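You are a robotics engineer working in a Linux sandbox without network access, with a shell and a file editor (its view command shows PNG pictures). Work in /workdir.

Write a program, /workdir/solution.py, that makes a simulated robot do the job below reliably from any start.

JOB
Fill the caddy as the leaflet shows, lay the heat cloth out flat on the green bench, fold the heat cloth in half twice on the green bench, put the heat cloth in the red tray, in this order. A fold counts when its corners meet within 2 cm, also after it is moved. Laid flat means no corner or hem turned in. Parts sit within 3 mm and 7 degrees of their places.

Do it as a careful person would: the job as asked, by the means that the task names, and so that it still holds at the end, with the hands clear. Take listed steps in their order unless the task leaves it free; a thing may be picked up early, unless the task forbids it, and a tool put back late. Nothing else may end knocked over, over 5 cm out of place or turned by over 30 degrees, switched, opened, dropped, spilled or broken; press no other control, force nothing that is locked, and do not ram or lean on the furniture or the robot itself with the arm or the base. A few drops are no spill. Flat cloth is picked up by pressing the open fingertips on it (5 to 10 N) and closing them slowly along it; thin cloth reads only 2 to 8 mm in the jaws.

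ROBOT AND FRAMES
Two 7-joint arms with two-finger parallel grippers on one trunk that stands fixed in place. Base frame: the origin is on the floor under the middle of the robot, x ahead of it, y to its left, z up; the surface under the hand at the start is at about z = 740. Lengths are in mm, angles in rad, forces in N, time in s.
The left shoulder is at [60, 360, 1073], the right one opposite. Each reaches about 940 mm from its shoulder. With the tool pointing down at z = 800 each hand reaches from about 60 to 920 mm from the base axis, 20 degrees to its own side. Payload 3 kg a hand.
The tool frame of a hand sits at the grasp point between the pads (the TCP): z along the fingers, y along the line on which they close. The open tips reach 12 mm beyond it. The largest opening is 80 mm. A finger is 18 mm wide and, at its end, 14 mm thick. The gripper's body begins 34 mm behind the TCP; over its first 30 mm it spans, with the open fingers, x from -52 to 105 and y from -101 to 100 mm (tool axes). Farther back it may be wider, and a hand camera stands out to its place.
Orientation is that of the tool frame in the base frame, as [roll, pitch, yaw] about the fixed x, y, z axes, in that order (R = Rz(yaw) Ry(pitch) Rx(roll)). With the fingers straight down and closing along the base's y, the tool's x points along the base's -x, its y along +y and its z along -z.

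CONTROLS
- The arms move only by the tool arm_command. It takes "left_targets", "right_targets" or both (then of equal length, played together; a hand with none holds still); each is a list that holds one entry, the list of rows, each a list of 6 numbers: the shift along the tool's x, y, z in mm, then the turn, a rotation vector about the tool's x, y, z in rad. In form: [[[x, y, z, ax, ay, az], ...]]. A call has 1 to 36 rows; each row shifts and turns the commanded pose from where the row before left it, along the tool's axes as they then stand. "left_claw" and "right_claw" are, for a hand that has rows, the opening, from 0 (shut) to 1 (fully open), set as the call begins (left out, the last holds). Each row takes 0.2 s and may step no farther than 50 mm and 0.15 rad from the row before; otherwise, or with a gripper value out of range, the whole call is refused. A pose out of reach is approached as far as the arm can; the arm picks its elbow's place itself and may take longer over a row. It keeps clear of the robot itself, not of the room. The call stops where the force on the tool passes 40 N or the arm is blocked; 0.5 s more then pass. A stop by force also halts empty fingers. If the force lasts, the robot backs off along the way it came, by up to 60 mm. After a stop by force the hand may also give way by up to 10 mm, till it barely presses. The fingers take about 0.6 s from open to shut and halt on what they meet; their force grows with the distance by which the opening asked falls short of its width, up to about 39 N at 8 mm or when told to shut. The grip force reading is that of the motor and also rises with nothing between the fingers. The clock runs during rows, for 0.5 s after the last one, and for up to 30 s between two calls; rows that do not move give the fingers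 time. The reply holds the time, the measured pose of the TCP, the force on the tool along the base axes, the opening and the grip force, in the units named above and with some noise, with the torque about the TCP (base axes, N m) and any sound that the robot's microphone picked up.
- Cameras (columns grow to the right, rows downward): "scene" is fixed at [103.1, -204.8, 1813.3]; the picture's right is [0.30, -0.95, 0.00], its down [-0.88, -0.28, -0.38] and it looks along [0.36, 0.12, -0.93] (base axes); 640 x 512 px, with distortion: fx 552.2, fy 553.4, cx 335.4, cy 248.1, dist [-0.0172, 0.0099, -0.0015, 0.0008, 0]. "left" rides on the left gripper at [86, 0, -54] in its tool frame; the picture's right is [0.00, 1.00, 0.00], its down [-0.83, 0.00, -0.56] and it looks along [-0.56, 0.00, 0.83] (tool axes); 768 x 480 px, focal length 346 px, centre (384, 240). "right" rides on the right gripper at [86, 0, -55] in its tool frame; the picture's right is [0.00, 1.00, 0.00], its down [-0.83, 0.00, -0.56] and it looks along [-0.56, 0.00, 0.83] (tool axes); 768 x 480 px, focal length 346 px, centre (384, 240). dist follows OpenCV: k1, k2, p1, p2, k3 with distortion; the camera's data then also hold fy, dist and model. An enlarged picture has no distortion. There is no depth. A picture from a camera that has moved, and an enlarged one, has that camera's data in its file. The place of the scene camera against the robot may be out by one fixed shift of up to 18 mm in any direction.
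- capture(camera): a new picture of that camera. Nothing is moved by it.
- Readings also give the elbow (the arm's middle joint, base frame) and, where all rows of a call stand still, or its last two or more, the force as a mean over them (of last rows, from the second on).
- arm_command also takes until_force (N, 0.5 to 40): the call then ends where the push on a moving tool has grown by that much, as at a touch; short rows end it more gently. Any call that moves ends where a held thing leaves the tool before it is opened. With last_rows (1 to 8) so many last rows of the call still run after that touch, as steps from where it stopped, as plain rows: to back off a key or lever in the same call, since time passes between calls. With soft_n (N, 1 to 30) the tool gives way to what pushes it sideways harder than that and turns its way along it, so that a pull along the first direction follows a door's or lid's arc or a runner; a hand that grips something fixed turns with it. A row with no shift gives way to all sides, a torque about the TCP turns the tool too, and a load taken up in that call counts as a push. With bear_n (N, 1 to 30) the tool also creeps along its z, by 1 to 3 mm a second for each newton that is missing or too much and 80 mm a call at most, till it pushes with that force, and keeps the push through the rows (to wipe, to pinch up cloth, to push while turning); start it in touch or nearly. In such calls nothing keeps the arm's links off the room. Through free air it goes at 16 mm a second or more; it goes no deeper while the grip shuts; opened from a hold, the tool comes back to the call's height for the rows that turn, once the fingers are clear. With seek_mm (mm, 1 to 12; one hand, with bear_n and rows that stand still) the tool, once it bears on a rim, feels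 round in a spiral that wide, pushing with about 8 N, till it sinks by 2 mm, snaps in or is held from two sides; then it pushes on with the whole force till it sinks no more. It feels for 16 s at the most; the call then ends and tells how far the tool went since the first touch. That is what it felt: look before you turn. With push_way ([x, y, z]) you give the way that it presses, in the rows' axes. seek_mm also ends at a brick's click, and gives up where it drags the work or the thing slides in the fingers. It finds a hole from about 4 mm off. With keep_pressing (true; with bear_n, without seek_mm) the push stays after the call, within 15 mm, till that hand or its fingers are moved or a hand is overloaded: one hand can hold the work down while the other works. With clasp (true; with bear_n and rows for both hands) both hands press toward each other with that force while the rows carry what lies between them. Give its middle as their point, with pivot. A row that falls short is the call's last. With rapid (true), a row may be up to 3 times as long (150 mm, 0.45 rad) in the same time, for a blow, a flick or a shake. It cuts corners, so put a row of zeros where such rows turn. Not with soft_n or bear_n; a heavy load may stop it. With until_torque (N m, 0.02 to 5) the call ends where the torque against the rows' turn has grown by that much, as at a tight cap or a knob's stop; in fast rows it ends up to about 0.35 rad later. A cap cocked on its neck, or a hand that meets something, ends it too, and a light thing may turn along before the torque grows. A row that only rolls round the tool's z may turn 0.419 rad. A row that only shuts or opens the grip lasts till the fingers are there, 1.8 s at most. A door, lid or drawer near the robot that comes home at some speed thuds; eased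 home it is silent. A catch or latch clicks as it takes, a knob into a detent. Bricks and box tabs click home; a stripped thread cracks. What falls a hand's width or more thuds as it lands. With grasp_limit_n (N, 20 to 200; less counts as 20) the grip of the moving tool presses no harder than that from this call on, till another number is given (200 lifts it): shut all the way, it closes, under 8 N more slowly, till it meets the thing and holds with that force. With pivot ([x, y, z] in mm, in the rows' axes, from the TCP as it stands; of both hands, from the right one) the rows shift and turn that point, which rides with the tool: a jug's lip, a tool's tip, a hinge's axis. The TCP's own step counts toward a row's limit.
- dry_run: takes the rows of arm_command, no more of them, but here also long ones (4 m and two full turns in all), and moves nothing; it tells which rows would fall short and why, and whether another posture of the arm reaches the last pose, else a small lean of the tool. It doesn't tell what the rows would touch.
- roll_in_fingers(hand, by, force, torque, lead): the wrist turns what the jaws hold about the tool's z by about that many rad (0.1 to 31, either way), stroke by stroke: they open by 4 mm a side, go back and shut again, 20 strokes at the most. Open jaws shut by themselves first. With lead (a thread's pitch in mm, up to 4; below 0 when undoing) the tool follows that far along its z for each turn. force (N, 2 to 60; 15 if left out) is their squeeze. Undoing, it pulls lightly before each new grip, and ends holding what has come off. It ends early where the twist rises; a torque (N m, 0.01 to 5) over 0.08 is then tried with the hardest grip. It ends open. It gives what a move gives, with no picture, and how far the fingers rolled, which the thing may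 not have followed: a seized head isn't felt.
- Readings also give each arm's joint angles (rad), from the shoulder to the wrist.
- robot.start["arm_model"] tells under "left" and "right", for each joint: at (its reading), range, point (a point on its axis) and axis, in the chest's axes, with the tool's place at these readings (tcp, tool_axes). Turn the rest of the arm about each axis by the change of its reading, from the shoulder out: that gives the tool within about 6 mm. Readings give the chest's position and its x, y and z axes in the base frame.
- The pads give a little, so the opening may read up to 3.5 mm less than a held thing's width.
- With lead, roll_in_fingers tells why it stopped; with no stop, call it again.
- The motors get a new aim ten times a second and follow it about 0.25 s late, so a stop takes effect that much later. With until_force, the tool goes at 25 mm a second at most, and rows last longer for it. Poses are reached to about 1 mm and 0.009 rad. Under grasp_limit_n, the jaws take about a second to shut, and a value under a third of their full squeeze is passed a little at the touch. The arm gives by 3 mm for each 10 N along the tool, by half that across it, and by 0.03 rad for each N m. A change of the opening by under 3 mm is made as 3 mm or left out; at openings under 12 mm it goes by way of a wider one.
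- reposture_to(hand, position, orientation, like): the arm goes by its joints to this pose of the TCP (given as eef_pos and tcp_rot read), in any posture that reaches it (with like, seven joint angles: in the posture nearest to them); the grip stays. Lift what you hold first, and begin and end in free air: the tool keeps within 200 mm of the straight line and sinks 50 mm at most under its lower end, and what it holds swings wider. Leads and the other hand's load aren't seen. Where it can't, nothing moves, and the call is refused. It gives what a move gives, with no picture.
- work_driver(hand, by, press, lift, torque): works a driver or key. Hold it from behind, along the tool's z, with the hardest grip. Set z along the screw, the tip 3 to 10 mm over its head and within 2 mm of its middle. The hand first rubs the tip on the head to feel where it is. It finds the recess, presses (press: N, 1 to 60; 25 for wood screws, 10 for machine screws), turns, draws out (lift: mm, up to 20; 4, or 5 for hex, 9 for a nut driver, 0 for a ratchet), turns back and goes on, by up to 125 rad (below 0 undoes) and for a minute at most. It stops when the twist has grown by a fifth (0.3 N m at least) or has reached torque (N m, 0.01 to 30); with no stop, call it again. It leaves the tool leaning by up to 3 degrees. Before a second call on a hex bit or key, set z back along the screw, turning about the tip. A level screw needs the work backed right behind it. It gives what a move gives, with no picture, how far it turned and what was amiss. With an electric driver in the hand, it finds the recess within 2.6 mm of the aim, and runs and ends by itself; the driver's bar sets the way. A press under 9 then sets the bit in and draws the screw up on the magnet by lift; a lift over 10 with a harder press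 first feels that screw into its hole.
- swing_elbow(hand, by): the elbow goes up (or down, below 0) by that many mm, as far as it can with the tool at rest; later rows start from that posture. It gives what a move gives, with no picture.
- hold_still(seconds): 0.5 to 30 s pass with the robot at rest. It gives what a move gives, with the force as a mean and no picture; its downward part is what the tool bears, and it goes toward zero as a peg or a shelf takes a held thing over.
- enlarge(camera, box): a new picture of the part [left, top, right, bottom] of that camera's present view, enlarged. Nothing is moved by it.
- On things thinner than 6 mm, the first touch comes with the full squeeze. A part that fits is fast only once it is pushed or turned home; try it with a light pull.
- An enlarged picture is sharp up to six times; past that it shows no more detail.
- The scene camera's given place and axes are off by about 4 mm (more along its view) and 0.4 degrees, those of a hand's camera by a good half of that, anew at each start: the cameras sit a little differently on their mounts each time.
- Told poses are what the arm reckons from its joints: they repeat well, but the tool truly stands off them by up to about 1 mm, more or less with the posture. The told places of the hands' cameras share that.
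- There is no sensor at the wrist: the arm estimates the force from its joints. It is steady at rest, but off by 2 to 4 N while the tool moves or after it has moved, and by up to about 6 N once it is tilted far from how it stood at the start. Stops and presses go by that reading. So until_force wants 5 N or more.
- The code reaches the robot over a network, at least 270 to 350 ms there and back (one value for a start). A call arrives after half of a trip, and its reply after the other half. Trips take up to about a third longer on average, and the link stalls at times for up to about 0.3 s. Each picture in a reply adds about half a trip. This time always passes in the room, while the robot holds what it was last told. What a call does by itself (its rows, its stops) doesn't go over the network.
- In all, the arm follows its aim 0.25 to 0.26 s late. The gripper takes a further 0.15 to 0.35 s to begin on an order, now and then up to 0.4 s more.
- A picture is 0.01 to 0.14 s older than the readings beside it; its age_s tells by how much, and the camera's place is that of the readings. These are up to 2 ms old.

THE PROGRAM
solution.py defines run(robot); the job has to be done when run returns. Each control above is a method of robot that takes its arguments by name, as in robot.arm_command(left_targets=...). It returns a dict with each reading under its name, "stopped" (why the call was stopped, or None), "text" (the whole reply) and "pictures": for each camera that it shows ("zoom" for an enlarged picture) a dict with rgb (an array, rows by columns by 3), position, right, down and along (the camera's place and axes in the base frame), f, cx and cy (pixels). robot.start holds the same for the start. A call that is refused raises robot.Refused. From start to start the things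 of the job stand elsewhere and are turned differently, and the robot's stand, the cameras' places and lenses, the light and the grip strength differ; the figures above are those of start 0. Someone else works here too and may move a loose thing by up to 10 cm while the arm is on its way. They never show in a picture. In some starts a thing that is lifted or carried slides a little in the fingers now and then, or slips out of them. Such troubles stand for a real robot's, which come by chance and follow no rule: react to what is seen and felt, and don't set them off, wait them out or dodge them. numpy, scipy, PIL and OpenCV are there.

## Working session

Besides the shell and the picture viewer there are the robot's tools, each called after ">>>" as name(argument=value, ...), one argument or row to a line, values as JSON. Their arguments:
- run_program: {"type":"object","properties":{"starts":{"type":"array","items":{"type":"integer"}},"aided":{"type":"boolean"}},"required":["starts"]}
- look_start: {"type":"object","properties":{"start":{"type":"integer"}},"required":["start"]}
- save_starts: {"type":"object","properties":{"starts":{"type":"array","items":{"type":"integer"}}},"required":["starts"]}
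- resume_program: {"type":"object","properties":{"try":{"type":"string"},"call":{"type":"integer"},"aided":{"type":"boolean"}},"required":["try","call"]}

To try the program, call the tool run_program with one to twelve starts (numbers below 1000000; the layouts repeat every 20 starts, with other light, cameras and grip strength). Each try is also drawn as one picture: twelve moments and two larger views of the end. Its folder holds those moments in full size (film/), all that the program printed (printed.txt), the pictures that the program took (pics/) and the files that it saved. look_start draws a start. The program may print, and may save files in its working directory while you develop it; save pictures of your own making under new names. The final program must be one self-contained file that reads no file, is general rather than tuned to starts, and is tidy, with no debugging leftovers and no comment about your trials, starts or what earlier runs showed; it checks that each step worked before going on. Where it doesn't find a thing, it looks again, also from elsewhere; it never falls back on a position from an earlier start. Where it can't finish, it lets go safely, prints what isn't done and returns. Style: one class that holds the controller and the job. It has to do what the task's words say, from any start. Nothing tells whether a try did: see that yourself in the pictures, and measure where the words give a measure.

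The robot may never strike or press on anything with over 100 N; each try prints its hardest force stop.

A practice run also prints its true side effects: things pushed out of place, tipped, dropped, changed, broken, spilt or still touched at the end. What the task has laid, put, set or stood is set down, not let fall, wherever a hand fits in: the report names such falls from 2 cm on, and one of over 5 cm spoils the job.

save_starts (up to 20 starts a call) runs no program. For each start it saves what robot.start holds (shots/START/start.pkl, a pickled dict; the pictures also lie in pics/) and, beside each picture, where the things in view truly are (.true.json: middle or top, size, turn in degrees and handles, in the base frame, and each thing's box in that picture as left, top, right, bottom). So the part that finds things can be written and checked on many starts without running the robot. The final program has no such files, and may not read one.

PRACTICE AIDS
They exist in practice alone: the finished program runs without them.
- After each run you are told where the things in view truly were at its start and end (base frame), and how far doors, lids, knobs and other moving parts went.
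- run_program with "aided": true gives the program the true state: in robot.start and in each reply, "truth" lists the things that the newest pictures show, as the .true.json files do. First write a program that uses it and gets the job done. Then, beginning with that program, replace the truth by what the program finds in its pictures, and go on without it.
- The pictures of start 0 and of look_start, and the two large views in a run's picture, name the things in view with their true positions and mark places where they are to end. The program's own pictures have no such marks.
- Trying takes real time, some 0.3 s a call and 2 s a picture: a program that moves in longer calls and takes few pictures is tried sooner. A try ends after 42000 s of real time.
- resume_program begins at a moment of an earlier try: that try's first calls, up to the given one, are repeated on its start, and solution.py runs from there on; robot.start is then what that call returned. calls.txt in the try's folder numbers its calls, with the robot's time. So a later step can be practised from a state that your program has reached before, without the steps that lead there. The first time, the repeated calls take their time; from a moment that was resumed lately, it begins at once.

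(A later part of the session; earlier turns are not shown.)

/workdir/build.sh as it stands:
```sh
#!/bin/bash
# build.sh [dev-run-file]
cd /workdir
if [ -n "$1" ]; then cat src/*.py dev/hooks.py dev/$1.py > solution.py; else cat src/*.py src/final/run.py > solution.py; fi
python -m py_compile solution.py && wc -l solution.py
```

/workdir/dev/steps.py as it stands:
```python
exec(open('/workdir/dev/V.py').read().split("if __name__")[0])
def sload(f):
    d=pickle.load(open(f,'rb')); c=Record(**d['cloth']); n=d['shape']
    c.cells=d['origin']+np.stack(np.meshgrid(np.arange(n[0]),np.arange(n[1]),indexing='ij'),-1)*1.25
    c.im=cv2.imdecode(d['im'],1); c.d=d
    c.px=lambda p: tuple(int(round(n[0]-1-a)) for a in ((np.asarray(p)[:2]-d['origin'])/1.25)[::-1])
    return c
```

```bash
cd /workdir && cat src/30_cloth_vision.py src/40_control.py
```

```text
# ---------------------------------------------------------------- seeing the cloth

CLOTH = 330.0
CLOTH_TOP = BENCH + 1.5


def height_map(views, cells):
    """The height of the surface over each cell, from where the grain of the views agrees best."""
    def smooth(image, width):
        return cv2.GaussianBlur(image, (0, 0), width)

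    grains = []
    for view in views:
        grey = np.log(view.rgb.mean(-1) + 10)
        grain = smooth(grey, 0.8) - smooth(grey, 3.0)
        grains.append(np.dstack([grain / np.sqrt(smooth(grain ** 2, 3.0) + 1e-5), view.free]))
    levels = np.r_[np.arange(-3, 15, 1.0), np.arange(15, 70, 2.0)]
    agreement = []
    for level in levels:
        seen = [sample(view, grain, at(cells, BENCH + level)) for view, grain in zip(views, grains)]
        pairs = [(one[..., 1] * other[..., 1], one[..., 0] * other[..., 0]) for one, other in combinations(seen, 2)]
        agreement.append(smooth(sum(free * match for free, match in pairs), 3.0)
                         / np.maximum(smooth(sum(free for free, _ in pairs), 3.0), 0.5))
    return np.float32(levels[np.argmax(agreement, 0)]), np.max(agreement, 0)


def mounting_shift(views, cells):
    """How far a camera is out sideways, from two views that it took at one place, half a turn apart."""
    points, step = at(cells, CLOTH_TOP), cells[1, 0, 0] - cells[0, 0, 0]
    first, second = (cv2.GaussianBlur(blend([view], 'bench', points)[0], (0, 0), 2) for view in views)
    free = grown(blend(views, 'bench', points)[1] > 1.99, -12)
    with suppress(cv2.error):
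        warp = cv2.findTransformECC(first, second, np.eye(2, 3, dtype=np.float32), cv2.MOTION_TRANSLATION,
                                    (3, 50, 1e-5), np.uint8(free), 5)[1]
        return np.clip(warp[::-1, 2] * step @ views[0].axes[:2, :2] / 2, -9, 9)
    return np.zeros(2)


def outline_of(mask, cells, spacing=2.0):
    """The border of a mask as evenly spaced points, counterclockwise."""
    border = max(cv2.findContours(np.uint8(mask), cv2.RETR_EXTERNAL, cv2.CHAIN_APPROX_NONE)[0], key=len)[:, 0]
    points = cells[border[:, 1], border[:, 0]]
    points = sum(np.roll(points, shift, 0) * weight for shift, weight in ((-1, 0.25), (0, 0.5), (1, 0.25)))
    if cv2.contourArea(np.float32(points), oriented=True) < 0:
        points = points[::-1]
    lengths = np.r_[0, np.cumsum(norm(np.diff(points, axis=0)))]
    return np.column_stack([np.interp(np.arange(0, lengths[-1], spacing), lengths, axis) for axis in points.T])


def find_cloth(views, cells, allowed):
    """The cloth as the views show it: its mask, heights, outline and share of its full area. Or None."""
    step = cells[1, 0, 0] - cells[0, 0, 0]
    colour, _ = blend(views, 'cloth', at(cells, CLOTH_TOP))
    mask = largest(opened(binary_fill_holes((colour > 0.6) & allowed), 2 / step))
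    if mask.sum() * step ** 2 < 0.05 * CLOTH ** 2:
        return None
    heights = cv2.medianBlur(height_map(views, cells)[0], 5)
    return Record(cells=cells, mask=mask, heights=heights, outline=outline_of(mask, cells),
                  centre=cells[mask].mean(0), share=mask.sum() * step ** 2 / CLOTH ** 2)


def value_at(cloth, values, points):
    """The values of a map of the cloth's cells at points."""
    indices = (points - cloth.cells[0, 0]) / (cloth.cells[1, 0, 0] - cloth.cells[0, 0, 0])
    return map_coordinates(np.float32(values), np.moveaxis(indices, -1, 0), order=1)


def height_near(cloth, place, radius, percentile=70):
    near = cloth.mask & (norm(cloth.cells - place) < radius)
    return float(np.percentile(cloth.heights[near], percentile)) if near.any() else 0.0


def meeting(first, second):
    """Where two lines meet, each given by a point and a direction."""
    normal = across(second[1])
    slope = first[1] @ normal
    return first[0] + first[1] * ((second[0] - first[0]) @ normal) / (slope if abs(slope) > 1e-6 else 1e-6)


def find_holds(cloth):
    """The places of the outline at which the cloth may be taken: its tips, and where it runs straight.

    Each has the directions of its hems, ahead and back, and a worth that is highest for a true corner.
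    """
    outline = cloth.outline
    back, ahead = (np.roll(outline, shift, 0) - outline for shift in (11, -11))
    angles = (bearing(back.T) - bearing(ahead.T)) % 360
    tips = (angles == minimum_filter1d(angles, 21, mode='wrap')) & (angles < 125)
    straight = (np.abs(angles - 180) < 25) & (np.arange(len(outline)) % 7 == 0)
    holds = []
    for index in np.flatnonzero(tips | straight):
        place = outline[index]
        if tips[index]:
            arms = [outline[(index + way * np.arange(4, 17)) % len(outline)] for way in (1, -1)]
            lines = [(arm.mean(0), unit(arm[-5:].mean(0) - arm[:5].mean(0))) for arm in arms]
            hems, blunt = [way for _, way in lines], norm(meeting(*lines) - place)
            bend = max(np.ptp((arm - point) @ across(way)) for arm, (point, way) in zip(arms, lines))
            worth = (np.interp(angles[index], (45, 75, 103, 125), (0.4, 1, 1, 0.4))
                     * np.interp(bend, (2, 8), (1, 0.6)) * np.interp(blunt, (3, 9), (1, 0.6)))
            place = meeting(*lines) if blunt < 4 else place
        else:
            hems = unit(ahead[index] - back[index]) * [[1], [-1]]
            worth = np.interp(abs(angles[index] - 180), (8, 25), (0.6, 0.45))
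        holds.append(Record(place=place, hems=hems, worth=worth, angle=angles[index], along=2.0 * index))
    return holds


def fit_quadrangle(outline):
    """The corners, counterclockwise, of the four-sided shape that an outline follows."""
    corners = cv2.boxPoints(cv2.minAreaRect(np.float32(outline))).astype(float)
    if cv2.contourArea(np.float32(corners), oriented=True) < 0:
        corners = corners[::-1]
    for reach in (25, 8, 4):
        lines = []
        for start, end in zip(corners, np.roll(corners, -1, 0)):
            way, length = unit(end - start), norm(end - start)
            along, inside = (outline - start) @ way, (outline - start) @ across(way)
            near = (along > 20) & (along < length - 20) & (np.abs(inside) < reach)
            slope, offset = np.polyfit(along[near], inside[near], 1) if near.sum() > 20 else (0, 0)
            lines.append((start + across(way) * offset, unit(way + across(way) * slope)))
        corners = np.array([meeting(lines[index - 1], lines[index]) for index in range(4)])
    return corners


def find_corners(cloth):
    """The corners of a cloth that lies four-sided: where each should be, its true tip, and the way out."""
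    corners = fit_quadrangle(cloth.outline)
    sides = unit(np.roll(corners, -1, 0) - corners)
    ways = unit(np.roll(sides, 1, 0) - sides)
    return corners, cloth.outline[(cloth.outline @ ways.T).argmax(0)], ways


def find_middles(cloth):
    """The middle of each side of a cloth that lies four-sided, halfway between its tips, and the ways in."""
    tips = find_corners(cloth)[1]
    ways = unit(np.roll(tips, -1, 0) - tips)
    middles = (np.roll(tips, -1, 0) + tips) / 2
    for middle, way in zip(middles, ways):
        along, inside = (cloth.outline - middle) @ way, (cloth.outline - middle) @ across(way)
        middle += across(way) * np.median(inside[np.argsort(np.abs(along) + np.abs(inside) / 4)[:9]])
    return middles, across(ways)


def side_toward(cloth, direction):
    """The middle of the side of the cloth that faces a direction, and the way in from there."""
    middles, ways = find_middles(cloth)
    index = (ways @ heading(direction)).argmin()
    return middles[index], ways[index]


def flaw_at(cloth, place, way, lack):
    """What is amiss at a place on the outline: how much cloth is lacking there, and how far it stands up.

    It is a tent if the edge is lower than the cloth behind it, and a curl otherwise.
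    """
    edge, behind = (height_near(cloth, place - way * depth, 6, 50) for depth in (6, 22))
    return Record(place=place, way=way, lack=lack, height=max(edge, behind), tent=behind > max(edge + 2, 8),
                  thickness=height_near(cloth, place - way * 8, 20))


def find_flaws(cloth):
    """Where the cloth falls short of a full square or stands up, worst first.

    Of two opposite hems that may be the cause of a lack, the one that is turned in is the thicker.
    """
    tree, (corners, tips, ways) = KDTree(cloth.outline), find_corners(cloth)
    ends = np.where(norm(tips - corners)[:, None] > 9, corners, tips)
    sides = np.roll(ends, -1, 0) - ends
    lacks = np.maximum(CLOTH - 2 - norm(sides), 0)
    shares = np.linspace(0.1, 0.9, 17)[:, None]
    flaws = []
    for index, (corner, end, side) in enumerate(zip(corners, ends, sides)):
        outward = -across(unit(side))
        hem = end + side * shares + outward * np.interp(shares, (0, 1), lacks[[index - 1, index - 3]])
        for points, way, (most, highest) in ((corner[None], ways[index], (9, 8.5)), (hem, outward, (10, 14))):
            depths, nearest = tree.query(points)
            depths *= value_at(cloth, cloth.mask, points) < 0.5
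            found = [flaw_at(cloth, place, unit(point - place + 10 * way) if depth else way, depth)
                     for point, place, depth in zip(points, cloth.outline[nearest], depths)]
            sizes = np.array([max(flaw.lack / most, flaw.height / highest) for flaw in found])
            weights = np.cumsum(sizes ** 3 * (sizes > 1))
            if weights[-1]:
                flaws.append(found[np.searchsorted(weights, weights[-1] / 2)])
    flaws = [flaw for flaw in flaws if flaw.thickness > 4.5 or not any(
        flaw.way @ other.way < -0.95 and other.thickness >= flaw.thickness + 2 for other in flaws)]
    return sorted(flaws, key=lambda flaw: -max(flaw.lack, flaw.height) * min(flaw.thickness + 1, 8))


class Unfinished(Exception):
    """A step of the job could not be done."""


class Job:
    """The controller of both arms, and the job that it does with them."""

    def __init__(self, robot):
        self.robot = robot
        self.readings = robot.hold_still(seconds=0.5)
        self.cameras = {hand: self.camera_on(hand) for hand in SHOULDERS}
        self.parking = {'left': tool_pose((400, 330), 1080, -40), 'right': tool_pose((400, -350), 1080, 20)}
        self.bench = self.leaflet = self.tray = self.tray_home = self.caddy = self.covered = self.square = None
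        self.loose = []    # parts that stand on the bench
        self.seated = []   # parts that stand in the caddy
        self.failures = []  # poses of parts, and of the tool, at which a part could not be taken
        self.avoided = []  # places at which a pinch caught no cloth, or did no good

    # ------------------------------------------------------------ moving

    def pose(self, hand):
        """The tool's pose, with its yaw counted on through the turns that the wrist has made."""
        turn = Rotation.from_euler('xyz', self.readings[hand + '_tcp_rot']) * DOWN.inv()
        pose = np.r_[self.readings[hand + '_eef_pos'], turn.as_euler('ZYX', degrees=True)]
        twist = np.degrees(self.readings[hand + '_joint angles'][6]) * (1 if hand == 'left' else -1)
        rough = bearing(wrist_offset(hand, pose)) + twist
        pose[3] = rough + wrap(pose[3] - rough)
        return pose

    def width(self, hand):
        return self.readings[hand + '_gripper_width']

    def force(self, hand):
        return np.array(self.readings[hand + '_wrist_force'])

    def steps(self, paths, step):
        """The hands' common way through their paths, as poses by row and hand. All end together."""
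        ways = [np.vstack([self.pose(hand), path]) for hand, path in paths.items()]
        corners = np.stack([np.pad(way, ((max(map(len, ways)) - len(way), 0), (0, 0)), 'edge') for way in ways], 1)
        poses = [corners[0]]
        for start, end in zip(corners, corners[1:]):
            turn = (orientation(start).inv() * orientation(start + (end - start) / 100)).magnitude() * 100
            count = max(norm(end[:, :3] - start[:, :3]).max() / step, turn.max() / 0.14, 0.5)
            poses.extend(np.linspace(start, end, int(np.ceil(count)) + 1)[1:])
        return np.array(poses)

    def move(self, paths, step=48.0, opening=None, rest=0, **options):
        """Lead each hand through its pose or list of poses. False if stopped or left short."""
        poses = self.steps(paths, step)
        poses = np.concatenate([poses] + [poses[-1:]] * rest)
        for first in range(0, len(poses) - 1, 36):
            command = dict(options)
            for index, hand in enumerate(paths):
                command[hand + '_targets'] = [rows_between(poses[first:first + 37, index])]
                if opening is not None:
                    command[hand + '_claw'] = (opening[hand] if isinstance(opening, dict) else opening) / 80
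            self.readings = self.robot.arm_command(**command)
            goals = poses[first:first + 37][-1]
            missed = max(norm(self.pose(hand)[:3] - goal[:3]) for hand, goal in zip(paths, goals))
            if self.readings['stopped'] or missed > 12:
                return False
        return True

    def grip(self, hands, opening, rows=1, **options):
        """Set the opening of hands that stand still, or with None keep it."""
        for hand in hands:
            options[hand + '_targets'] = [[[0.0] * 6] * rows]
            if opening is not None:
                options[hand + '_claw'] = opening / 80
        self.readings = self.robot.arm_command(**options)

    def can_follow(self, paths):
        """Whether the arms can go along these paths from where they are."""
        poses = self.steps(paths, 48.0)
        poses = poses[np.unique(np.linspace(0, len(poses) - 1, 37).astype(int))]
        rows = {hand + '_targets': [rows_between(poses[:, index])] for index, hand in enumerate(paths)}
        try:
            return 'every row is in reach' in self.robot.dry_run(**rows)['text']
        except self.robot.Refused:
            return False

    def way(self, hand, start, goal, height):
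        """Poses that lead up to a height at least, across within reach, and down to a goal."""
        def slow_climb(pose, top):  # among the things on the bench the rows are short
            return [raised(pose, level) for level in np.arange(pose[2] + 22, min(top - 10, 930), 22)]

        ends = raised([start, goal], 0)
        ends[:, 2] = np.maximum([start[2], goal[2]], height)
        count = 2 + int(max(norm(ends[1, :3] - ends[0, :3]) / 44, np.abs(ends[1, 3:] - ends[0, 3:]).sum() / 7.8))
        level = within_reach(hand, np.linspace(*ends, count))
        if self.leaflet is not None and height < LEAFLET_TOP + 40:
            if clearance(level, 60, leaflet_points(self.leaflet)).min() < 15:
                return self.way(hand, start, goal, height + 30)
        return np.vstack(slow_climb(start, ends[0, 2]) + [level] + slow_climb(goal, ends[1, 2])[::-1] + [goal])

    def travel(self, hand, goal, height, opening=None):
        """Go to a pose over the top of things, and come to rest there."""
        return self.move({hand: self.way(hand, self.pose(hand), goal, height)}, opening=opening, rest=1)

    def reach(self, hand, goal, height, opening=None):
        """Travel with an empty hand; where the arm jams, give it its usual posture and try again."""
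        if not self.travel(hand, goal, height, opening):
            self.reset_posture(hand)
            if not self.travel(hand, goal, height, opening):
                raise Unfinished(f'the {hand} hand cannot get to {np.round(goal[:3])}')

    def reset_posture(self, hand):
        self.move({hand: within_reach(hand, raised([self.pose(hand)], max(self.pose(hand)[2], 1090)))})
        home = tool_pose(SHOULDERS[hand] + (400, 0, 0), 1120)
        with suppress(self.robot.Refused):
            self.readings = self.robot.reposture_to(
                hand=hand, position=home[:3].tolist(), orientation=orientation(home).as_euler('xyz').tolist(),
                like=[0.1, 0.0, 0.1, 2.2, 0.0, 1.0, 0.2])

    # ------------------------------------------------------------ looking

    def tool(self, hand):
        return self.pose(hand)[:3], orientation(self.pose(hand))

    def camera_on(self, hand):
        """How a hand's camera sits on its tool."""
        view = make_view(self.robot.capture(camera=hand)['pictures'][hand], self.tool(hand), self.width(hand))
        tcp, turn = self.tool(hand)
        return Record(offset=turn.inv().apply(view.position - tcp), axes=turn.inv().as_matrix() @ view.axes,
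                      focal=view.focal, centre=view.centre, size=np.array(view.rgb.shape[1::-1]),
                      error=np.zeros(6), cast=None)

    def look(self, hand, target=None, half=0.0):
        """A view of a hand's camera: all of it, or enlarged to a half width around a target."""
        camera, (tcp, turn) = self.cameras[hand], self.tool(hand)
        if target is None:
            picture = self.robot.capture(camera=hand)['pictures'][hand]
        else:
            local = (turn.inv().apply(target - tcp) - camera.offset) @ camera.axes
            size = np.minimum(camera.size * half * camera.focal / local[2] / camera.size[1], camera.size / 2)
            middle = np.clip(camera.centre + camera.focal * local[:2] / local[2], size, camera.size - size)
            frame = np.r_[middle - size, middle + size].round().astype(int).tolist()
            picture = self.robot.enlarge(camera=hand, box=frame)['pictures']['zoom']
        view = make_view(picture, (tcp, turn), self.width(hand))
        view.cast = camera.cast
        mount(view, camera.error)
        return view

    def look_from(self, place, height, pitch=34.0, yaw=0.0, target=None, half=0.0, hand='left'):
        """A view with a hand's camera at a place; a pitch of 34 makes it look straight down."""
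        self.park(OTHER[hand])
        pose = pose_with(self.cameras[hand].offset, at(place, height), tool_pose(place, 0, yaw, pitch))
        self.reach(hand, within_reach(hand, pose[None])[0], min(pose[2], 1060), opening=80)
        return self.look(hand, target, half)

    def park(self, hand):
        """Take a hand out of the way; first straight away from the other one, if that is near."""
        pose, away = self.pose(hand), self.pose(hand)[:3] - self.pose(OTHER[hand])[:3]
        if norm(pose[:3] - self.parking[hand][:3]) > 20:
            if norm(away) < 230:
                aside = pose + np.r_[unit(away[:2]) * 100, 0, 0.4 * (OUTWARD[hand] - pose[3]), 0, 0]
                self.travel(hand, raised(aside, max(pose[2], 930)), 930)
            self.reach(hand, self.parking[hand], 1000, opening=80)

    def things(self, but=None):
        """Points on each thing that rises high above the bench."""
        return ([caddy_points(self.caddy), leaflet_points(self.leaflet)]
                + [part_points(part.name, part.pose) for part in self.loose if part is not but]
                + [part_points(part.name, self.hole_pose(part.hole), HOLE_FLOOR) for part in self.seated])

    def obstacles(self, but=None):
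        return np.vstack(self.things(but) + [tray_points(self.tray)])
```

```bash
cd /workdir && cat dev/lab_q.py dev/mq.sh dev/LL.sh dev/hooks.py dev/run_all.py; cat dev/variants.txt; ls runs | tail -30
```

```text
def C4(job):
    t = [t for t in job.robot.capture(camera='scene')['truth'] if 'own_corners' in t]
    return np.array(t[0]['own_corners'])
def variant(job, **default):
    lines = open('/workdir/dev/variants.txt').read().strip().split('\n'); open('/workdir/dev/variants.txt', 'w').write('\n'.join(lines[1:]))
    job.note('VARIANT', lines[0]); return Record(**{**default, **eval('dict(' + lines[0] + ')')})
class Q:
    def __init__(s, job, src):
        import glob
        s.job = job; n = os.getcwd().split('start')[-1]
        s.d = next(d for d in (pickle.load(open(f, 'rb')) for f in sorted(glob.glob(f'/workdir/runs/{src}_start{n}/steps/*.pkl'))) if hasattr(d['plan'], 'twist'))
        s.plan = p = s.d['plan']; s.hand, = p.poses; s.pose = p.poses[s.hand]; s.path = p.paths[s.hand]; pi = p.pinches[s.hand]; job.tray = s.d['known']['tray']
        C = C4(job); s.inward = u = heading(pi.along); s.middle = pi.place - 17 * u; s.v = v = -across(u) * np.sign(p.twist)
        R = np.c_[(C[:, :2] - s.middle) @ u, (C[:, :2] - s.middle) @ v, C[:, 2] - 741]; b = np.flatnonzero(R[:, 1] > 0); t = np.flatnonzero(R[:, 1] < 0)
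        ib = b[R[b, 2].argmin()]; it = [k for k in t if (k - ib) % 2][0]
        if R[ib, 2] + R[it, 2] > R[:, 2].sum() / 2: ib = b[b != ib][0]; it = t[t != it][0]
        s.o = [b[b != ib][0], ib, it, t[t != it][0]]; s.half('half')
    def half(s, tag):
        C = C4(s.job)[s.o]; s.job.note(tag, 'in', ((C[:, :2] - s.middle) @ s.inward).round().astype(int), 'side', ((C[:, :2] - s.middle) @ s.v).round().astype(int), 'z', (C[:, 2] - 741).astype(int), [s.job.width(h) for h in SHOULDERS])
    def stack(s, tag, hang=False):
        X = C4(s.job)[s.o]; d = max(norm(a - b) for a, b in combinations(X, 2)); z = X[:, 2] - 741; X = X - X[1]; a, tw = s.plan.place[2], s.plan.twist
        if hang: X = np.c_[X[:, :2] + np.outer(X[:, 2] - X[:, :2] @ heading(a), heading(a)), X[:, 2]]
        s.job.note(tag.ljust(8), (-X[:, :2] @ heading(a + tw)).round().astype(int), (-X[:, :2] @ heading(a - tw)).round().astype(int), z.astype(int), '-' if hang else round(d), s.job.width(s.hand))
    def lay(s, path=None, bend=True):
        j, h = s.job, s.hand; P = s.path if path is None else path
        j.move({h: P[2:4]}, step=25, rest=4); s.stack('hang', True)
        j.move({h: P[4:6]}, step=35); j.move({h: P[6:8]}, step=18)
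        if bend: j.move({h: P[8:]}, step=4, rest=3)
        s.stack('laid')
    def relift(s):
        P, u = s.path, heading(s.plan.place[2])
        s.job.move({s.hand: [P[7] + (0, 0, 10, 0, 0, 0), P[7] + np.r_[-u * 60, 130, 0, 0, 0], P[7] + np.r_[-u * 160, 255, 0, 0, 0]]}, step=15)
    def press(s, pose, shut=0, first=17, force=7, high=10, rise=None):
        j, h = s.job, s.hand; j.touch({h: pose}, {h: high}); j.grip([h], None, rows=3, bear_n=force); p = j.pose(h)
        j.grip([h], first, rows=2, bear_n=force); j.move({h: p + (0, 0, rise or 2 + 0.3 * force, 0, 0, 0)}, step=4, rest=2); j.grip([h], shut, rows=3)
def run(robot):
    guarded(restore(robot, SRC), lambda job: exp(job, Q(job, SRC)))
def aim(job, hand, eye, target, half):
    d = np.array(target, float) - eye; yaw = bearing(d); yaw = OUTWARD[hand] + wrap(yaw - OUTWARD[hand])
    pose = pose_with(job.cameras[hand].offset, np.array(eye, float), tool_pose((0, 0), 0, yaw, -56 - np.degrees(np.arctan2(d[2], norm(d[:2])))))
    job.note('aim', pose.round(), strain(hand, pose).round()); job.reach(hand, pose, 900, 80); job.look(hand, np.array(target, float), half); job.note('view', job.nv)
def iron(q, spots=(152, 120, 88, 56), z=3.0, inside=5):
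    j, h, o = q.job, q.hand, OTHER[q.hand]; a, tw = q.plan.place[2], q.plan.twist; n, s = heading(a + tw), heading(a - tw)
    F = (j.pose(h)[:3] + orientation(j.pose(h)).apply(FINGERTIP))[:2]; M = C4(j)[q.o][[0, 3], :2].mean(0) + n * 163; w = unit(M - F)
    for k, d in enumerate(spots):
        yaw = OUTWARD[o] + wrap(bearing(-w) - OUTWARD[o])
        poses = [pose_with(FINGERTIP, at(F + w * d - n * inside, BENCH + z + 9 * abs(np.sin(np.radians(p)))), tool_pose((0, 0), 0, yaw + t, p * (1 if t == 0 else -1))) for p in (0, -10, -20) for t in (0, 180, -180)]
        pose = next((p for p in poses if strain(o, p) < 0 and clearance(p, 0, hand_points(j.pose(h)))[0] > 15), None)
        if pose is None: j.note('no room', d); continue
        if k == 0: j.reach(o, raised(pose, 830), 900, 0)
        j.move({o: pose + (0, 0, 28, 0, 0, 0)}, step=15); j.move({o: [pose + (0, 0, 4, 0, 0, 0), pose]}, step=4, rest=2); f = j.force(o)[2]
        j.move({o: pose + (0, 0, 28, 0, 0, 0)}, step=15); j.note('press', d, pose[3:].round(), f)
    j.rise([o]); j.park(o); q.stack('pressed')
#!/bin/bash
cd /workdir; cat dev/lab_q.py - > dev/run_lab2.py; cp dev/run_lab2.py /tmp/lab_$(ls runs | tail -1).py; ./build.sh run_lab2
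#!/bin/bash
cd /workdir; for d in $(ls runs | tail -${1:-1}); do echo "== $d"; grep -v "\] cloth \|\] end\|\] half" runs/$d/log.txt | sed 's/^\[[0-9]*\] //' | cut -c1-${2:-200}; done


# ---- dev hooks (not in the final file)
import os, pickle, time, traceback
np.set_printoptions(precision=2, suppress=True, linewidth=200)
def _note(self, *a):
    with open('log.txt', 'a') as f: f.write(f"[{self.readings['t']:.0f}] " + ' '.join(str(np.round(x, 2) if isinstance(x, (float, np.floating)) else x) for x in a).replace('array', '').replace('np.float64', '') + '\n')
Job.note = _note
def _trace(name, show=lambda s, r, a: ''):
    f = getattr(Job, name)
    def g(self, *a, **k):
        r = f(self, *a, **k); t = show(self, r, a)
        if t is not None: self.note(name, t)
        return r
    setattr(Job, name, g)
def _odd(s, r, a):
    extra = [l for l in s.readings['text'].split('\n') if not l.startswith(('t:', 'left_', 'right_', 'stops so far', 'chest', 'left joints', 'right joints'))]
    if r is False and 'as much as was asked' not in str(extra): return (extra, [(h, s.pose(h).round(), np.atleast_2d(a[0][h])[-1].round()) for h in a[0]])
_trace('move', _odd)
_trace('can_follow', lambda s, r, a: None if r else 'no')
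_trace('reset_posture')
_look = Job.look
def _keep(self, hand, *a, **k):
    v = _look(self, hand, *a, **k); self.nv = getattr(self, 'nv', 0) + 1
    os.makedirs('views', exist_ok=True)
    pickle.dump(dict(png=cv2.imencode('.png', v.rgb.astype(np.uint8))[1], hand=hand, told=v.told, focal=v.focal, centre=v.centre, cast=v.cast, err=self.cameras[hand].error,
                     pose=self.pose(hand), poses={h: self.pose(h) for h in SHOULDERS}, width=self.width(hand), t=self.readings['t'], truth=getattr(self.robot, 'last_truth', None),
                     known={k: getattr(self, k, None) for k in ('caddy', 'leaflet', 'bench', 'tray')}), open(f'views/{self.nv:03d}.pkl', 'wb'))
    return v
Job.look = _keep
class Spy:
    def __init__(s, robot): s.r = robot; s.last_truth = None; s.Refused = robot.Refused; s.start = robot.start
    def __getattr__(s, n):
        f = getattr(s.r, n)
        def g(**k):
            r = f(**k)
            if n in ('capture', 'enlarge') and r.get('truth') is not None: s.last_truth = r['truth']
            return r
        return g
def ortho(cloth):
    pts = at(cloth.cells, BENCH + np.where(cloth.mask, cv2.GaussianBlur(cloth.heights, (0, 0), 2), 1.5))
    v = cloth.views[-1]; im = sample(v, v.rgb, pts); free = sample(v, v.free, pts) > 0.99
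    for v in cloth.views[:-1]:
        im[~free] = sample(v, v.rgb, pts)[~free]; free |= sample(v, v.free, pts) > 0.99
    im = im * 170 / np.percentile(im[cloth.mask].max(-1), 80)
    return np.ascontiguousarray(np.clip(im, 0, 255).astype(np.uint8)[::-1, ::-1])
def _show(self, cloth, plan, tag=''):
    os.makedirs('steps', exist_ok=True); self.ns = getattr(self, 'ns', 0) + 1
    im = ortho(cloth); n = im.shape[0]
    px = lambda p: tuple(int(round(n - 1 - a)) for a in ((np.asarray(p)[:2] - cloth.cells[0, 0]) / 1.25)[::-1])
    truth = [t for t in (getattr(self.robot, 'last_truth', None) or []) if 'own_corners' in t]
    pickle.dump(dict(cloth={k: v for k, v in vars(cloth).items() if k not in ('views', 'cells')}, origin=cloth.cells[0, 0], shape=cloth.cells.shape, im=cv2.imencode('.jpg', im, [1, 95])[1], truth=truth and truth[0],
                     plan=plan, view=self.nv, t=self.readings['t'], known={k: getattr(self, k, None) for k in ('caddy', 'leaflet', 'bench', 'tray', 'square')}), open(f'steps/{self.ns:02d}.pkl', 'wb'))
    for t in truth:
        for i, c in enumerate(t['own_corners']): cv2.circle(im, px(c), 3, (0, 255, 255), -1); cv2.putText(im, str(i), px(np.array(c[:2]) + (4, -4)), 0, 0.6, (0, 255, 255), 2)
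    for hand, p in (plan.pinches.items() if plan else []):
        d = across(heading(p.along)) * p.opening / 2
        cv2.line(im, px(p.place - d), px(p.place + d), (255, 0, 255) if hand == 'left' else (255, 255, 0), 2)
    if hasattr(plan, 'track'):
        cv2.arrowedLine(im, px(plan.track[0]), px(plan.track[-1]), (255, 0, 255) if plan.hand == 'left' else (255, 255, 0), 2)
        for h, p in plan.pinches.items(): cv2.circle(im, px(p.place), 6, (255, 0, 255) if h == 'left' else (255, 255, 0), 1)
    cv2.putText(im, f"{self.ns} t{self.readings['t']:.0f} {cloth.share:.2f} {tag}", (4, 20), 0, 0.7, (255, 255, 255), 2)
    cv2.imwrite(f'steps/{self.ns:02d}.png', im[..., ::-1])
    self.note('STEP', self.ns, truth and np.round(truth[0]['own_corners']).tolist(), plan and {h: (p.round(), round(plan.pinches[h].opening)) for h, p in plan.poses.items()})
Job.show = _show
def save_state(job): pickle.dump({k: v for k, v in vars(job).items() if k not in ('robot', 'readings')}, open('state.pkl', 'wb'))
def restore(robot, src):
    job = Job(Spy(robot)); n = os.getcwd().split('start')[-1]
    vars(job).update(pickle.load(open(f'/workdir/runs/{src}_start{n}/state.pkl', 'rb'))); job.nv = job.ns = 0; job.parking['right'][1] = max(job.tray[1] - 60, -480)
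    return job
def guarded(job, f):
    try: f(job)
    except Unfinished as e: job.note('UNFINISHED', e)
    except Exception: job.note(traceback.format_exc()); print('CRASH')
    job.note('end')
def corners_now(job):
    job.robot.capture(camera='left')
    t = [t for t in job.robot.last_truth if 'own_corners' in t]
    return np.array(t[0]['own_corners']) if t else None
_trace('grip', lambda s, r, a: (s.readings['stopped'], [(h, s.pose(h)[:3], s.force(h), s.width(h)) for h in a[0]]) if s.readings['stopped'] else None)
def _truth(self):
    t = [t for t in (self.robot.capture(camera='scene').get('truth') or []) if 'own_corners' in t] if self.robot.start.get('truth') else []
    if not t: return None
    c = np.array(t[0]['own_corners']); d = sorted(round(float(norm(a - b))) for a, b in combinations(c, 2))
    if d[-1] < 120 or d[1] < 60: return (c - c[0] * (1, 1, 0) - (0, 0, 741)).astype(int).tolist() if d[-1] < 120 else '', d[-1:] if d[-1] < 120 else d[:2]
    return c.astype(int).tolist(), d
Job.truth = _truth
LIMIT = 800
_see = Job.see_cloth
def _limited(self, place):
    if self.readings['t'] > LIMIT + getattr(self, 'grace', 0): raise Unfinished('dev time limit')
    return _see(self, place)
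Job.see_cloth = _limited
_fs = Job.fold_and_stow
def _graced(self, cloth):
    self.grace = 500; r = _fs(self, cloth); self.grace = 0; return r
Job.fold_and_stow = _graced
def body(job):
    try:
        job.fill_caddy(); save_state(job); job.note('CADDY DONE')
        job.tidy_cloth(); job.note('ALL DONE')
    finally: job.clear_hands()
def run(robot): guarded(Job(Spy(robot)), body)
shut=0089_start140
089_start141
089_start142
089_start143
089_start144
090_start116
091_start116
092_start116
093_start116
094_start116
095_start116
096_start116
097_start140
097_start141
097_start142
097_start143
097_start145
097_start146
097_start147
097_start148
097_start149
097_start150
097_start151
097_start152
098_start149
099_start149
100_start149
101_start149
102_start149
103_start149
```

```bash
cd /workdir && cat dev/G.py | head -40; H=200 python dev/G.py 300 6 097:142:1-6 097:146:1-6 097:147:1-6 097:150:1-6
```

```text
# G.py W C run:start:a-b ... -> cropped montage of steps
import sys; exec(open('/workdir/dev/steps.py').read())
W,C=int(sys.argv[1]),int(sys.argv[2]); ims=[]
for a in sys.argv[3:]:
    r,s,n=a.split(':'); d=sorted(glob.glob(f'/workdir/runs/{r}_start{s}'))[-1]
    ns=[k for p in n.split(',') for k in (range(int(p.split('-')[0]),int(p.split('-')[1])+1) if '-' in p else [int(p)])]
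    for k in ns:
        f=f'{d}/steps/{k:02d}.png'
        if not os.path.exists(f): ims.append(np.zeros((W,W,3))); continue
        im=cv2.imread(f)[...,::-1]; c=sload(f[:-3]+'pkl'); m=(c.outline.min(0)+c.outline.max(0))/2; x,y=c.px(m); h=int(os.environ.get('H',170))
        top=im[:26,:].copy(); im=np.pad(im,((200,200),(200,200),(0,0)))[y+200-h:y+200+h,x+200-h:x+200+h].copy()
        msk=(top.min(-1)>245)[:,:2*h]; im[:26][:,:msk.shape[1]][msk]=255
        cv2.putText(im,s,(4,2*h-6),0,0.7,(255,255,0),2); ims.append(im)
sheet(ims,C,W)
```

View /workdir/v/m.png

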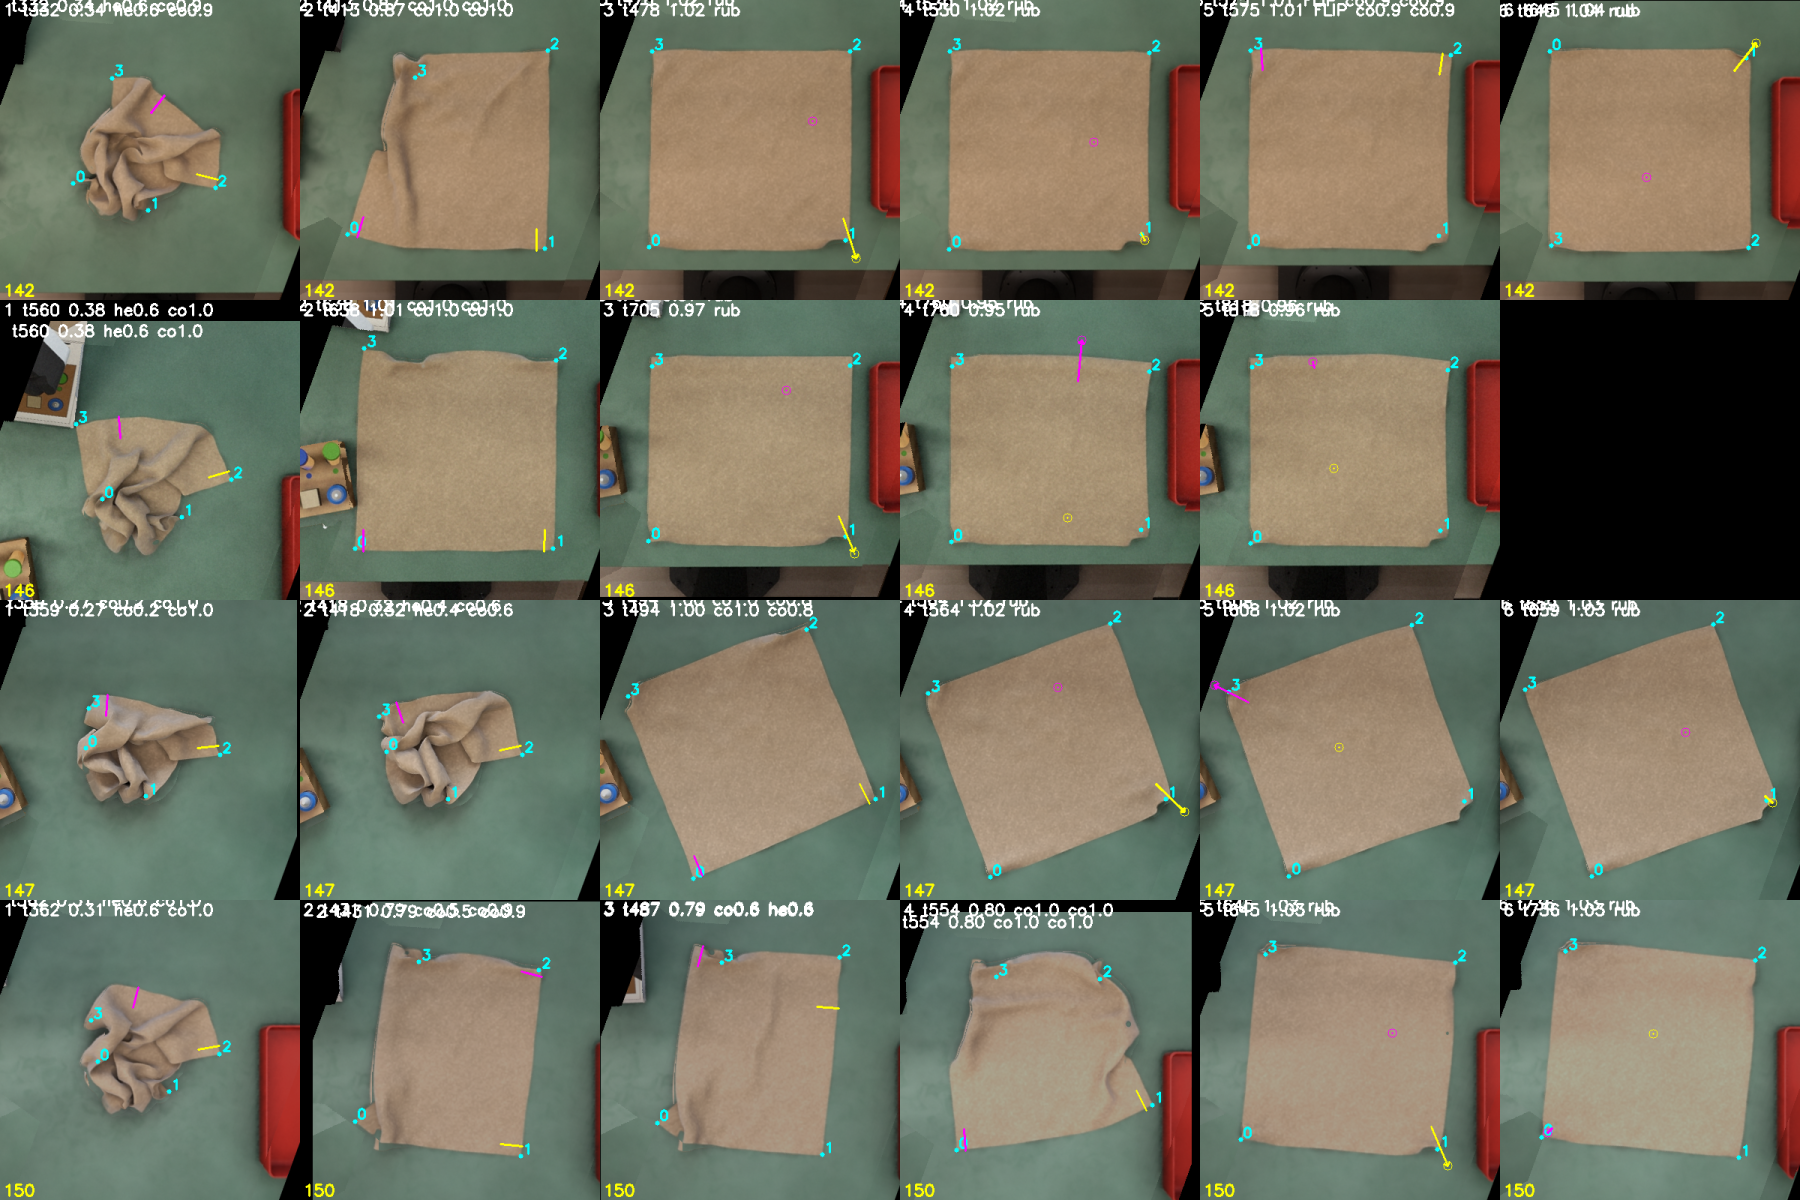

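```bash
cd /workdir && cat dev/steps.py; for s in 140 141 148 149 142 146 147 150; do echo == $s; grep -A8 "kinds {'left': 'corner', 'right': 'corner'}\|kinds {'right': 'corner', 'left': 'corner'}" runs/097_start$s/log.txt | grep "pinch\|lay \|laid\|flaws" | cut -c1-170 | head -12; done
```

```text
exec(open('/workdir/dev/V.py').read().split("if __name__")[0])
def sload(f):
    d=pickle.load(open(f,'rb')); c=Record(**d['cloth']); n=d['shape']
    c.cells=d['origin']+np.stack(np.meshgrid(np.arange(n[0]),np.arange(n[1]),indexing='ij'),-1)*1.25
    c.im=cv2.imdecode(d['im'],1); c.d=d
    c.px=lambda p: tuple(int(round(n[0]-1-a)) for a in ((np.asarray(p)[:2]-d['origin'])/1.25)[::-1])
    return c
== 140
[442] pinch [('left', (755.9), 1.8, 42.7), ('right', (756.2), 1.8, 43.5)]
[450] lay -1 147 350
[460] laid [1.8, 1.8]
[483] flaws []
[786] pinch [('left', (758.4), 1.8, 43.4), ('right', (756.7), 2.5, 42.8)]
[797] lay -1 147 350
[806] laid [1.8, 2.5]
== 141
[574] pinch [('left', (754.5), 2.3, 41.1), ('right', (754.3), 1.9, 41.4)]
[582] lay -1 147 380
[591] laid [2.3, 1.9]
[614] flaws [(([343.,  86.]), 4, 10, 11, 'T', 0), (([ 386., -240.]), 0, 9, 11, '', 0)]
[882] pinch [('right', (755.7), 8.7, 20.8), ('left', (755.6), 3.0, 41.5)]
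[889] lay 1 147 380
[898] laid [3.0, 8.7]
== 148
[386] pinch [('right', (754.5), 2.6, 33.6), ('left', (755.1), 3.4, 33.9)]
[396] lay 1 147 380
[404] laid [3.4, 2.4]
[432] flaws [(([637., 187.]), 40, 17, 15, 'T', 0), (([701., 148.]), 3, 27, 23, '', 0), (([702., 177.]), 7, 19, 21, 'T', 0), (([388., 232.]), 10, 4, 4, '', 0)]
[458] pinch [('left', (755.9), 2.4, 33.8), ('right', (757.1), 0.0, 24.5)]
[497] flaws [(([696., 162.]), 5, 23, 19, '', 0), (([644., 205.]), 24, 27, 5, 'T', 0), (([693., 195.]), 14, 17, 14, 'T', 0), (([386., 228.]), 15, 5, 6, '', 0)]
[522] pinch [('left', (754.5), 2.4, 33.9), ('right', (755.9), 1.8, 33.7)]
[529] lay -1 147 380
[539] laid [2.4, 1.8]
[561] flaws []
== 149
[778] pinch [('left', (756.6), 2.5, 39.8), ('right', (757.3), 2.5, 40.4)]
[785] lay -1 147 380
[794] laid [2.2, 2.5]
[817] flaws [(([415., -54.]), 138, 25, 25, 'T', 0), (([ 611., -118.]), 122, 2, 2, '', 0), (([ 451., -190.]), 0, 23, 19, 'T', 0), (([406., 151.]), 6, 17, 17, '', 0), (([42
[842] pinch [('right', (758.0), 1.7, 39.2), ('left', (754.7), 2.2, 39.4)]
[849] lay 1 147 380
[859] laid [2.2, 1.7]
== 142
[425] pinch [('left', (754.2), 2.3, 39.8), ('right', (754.9), 2.3, 40.7)]
[432] lay -1 147 380
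[441] laid [2.3, 2.3]
[463] flaws [(([ 418., -189.]), 14, 12, 15, '', 0)]
[588] pinch [('right', (754.4), 2.3, 39.2), ('left', (753.7), 2.6, 40.1)]
[595] lay -1 125 380
[604] laid [2.6, 2.3]
[631] flaws [(([ 751., -182.]), 8, 17, 15, '', 0), (([426., 146.]), 7, 15, 13, '', 0), (([ 424., -186.]), 3, 10, 10, '', 0), (([756., 146.]), 3, 9, 9, '', 0)]
== 146
[650] pinch [('left', (756.5), 2.5, 33.8), ('right', (756.3), 2.5, 32.9)]
[658] lay -1 147 340
[667] laid [2.5, 2.5]
[690] flaws [(([ 315., -236.]), 11, 12, 13, '', 0), (([620., -57.]), 15, 5, 5, '', 0)]
== 147
[372] pinch [('right', (756.5), 0.0, 27.0), ('left', (754.8), 1.9, 34.3)]
[406] flaws [(([ 408., -139.]), 140, 39, 39, 'T', 0), (([ 596., -113.]), 143, 17, 6, 'T', 0), (([504., -27.]), 104, 51, 55, 'T', 0), (([421., -50.]), 14, 37, 39, 'T', 0),
[436] pinch [('right', (754.8), 2.9, 5.7), ('left', (755.3), 1.9, 34.1)]
[437] pinch [('right', (754.8), 2.9, 5.6), ('left', (755.3), 1.9, 33.9)]
[510] pinch [('left', (754.5), 2.4, 34.1), ('right', (755.2), 2.9, 6.0)]
[511] pinch [('left', (754.4), 2.4, 34.4), ('right', (755.2), 2.9, 6.1)]
[518] lay -1 147 380
[527] laid [2.4, 2.9]
[550] flaws [(([ 408., -357.]), 12, 14, 14, '', 0), (([587.,  54.]), 10, 7, 8, '', 0), (([282., -53.]), 5, 10, 8, 'T', 0)]
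== 150
[444] pinch [('right', (756.4), 0.0, 32.9), ('left', (755.7), 0.0, 34.1)]
[474] flaws [(([566.,  94.]), 72, 9, 10, '', 0), (([376.,  73.]), 0, 35, 37, '', 0), (([404., 107.]), 18, 29, 29, 'T', 0), (([710.,  70.]), 4, 19, 17, 'T', 0), (([705.,  
[570] pinch [('left', (755.3), 2.9, 8.9), ('right', (757.2), 2.4, 43.6)]
[571] pinch [('left', (755.3), 2.9, 8.2), ('right', (757.2), 2.4, 43.8)]
[578] lay -1 147 380
[588] laid [2.9, 2.4]
[611] flaws [(([695.,  59.]), 4, 15, 13, '', 0), (([ 355., -212.]), 15, 13, 14, '', 0)]
[795] pinch [('left', (754.8), 2.6, 18.8), ('right', (754.7), 2.4, 43.2)]
[802] lay 1 125 380
[811] laid [2.6, 2.4]
```

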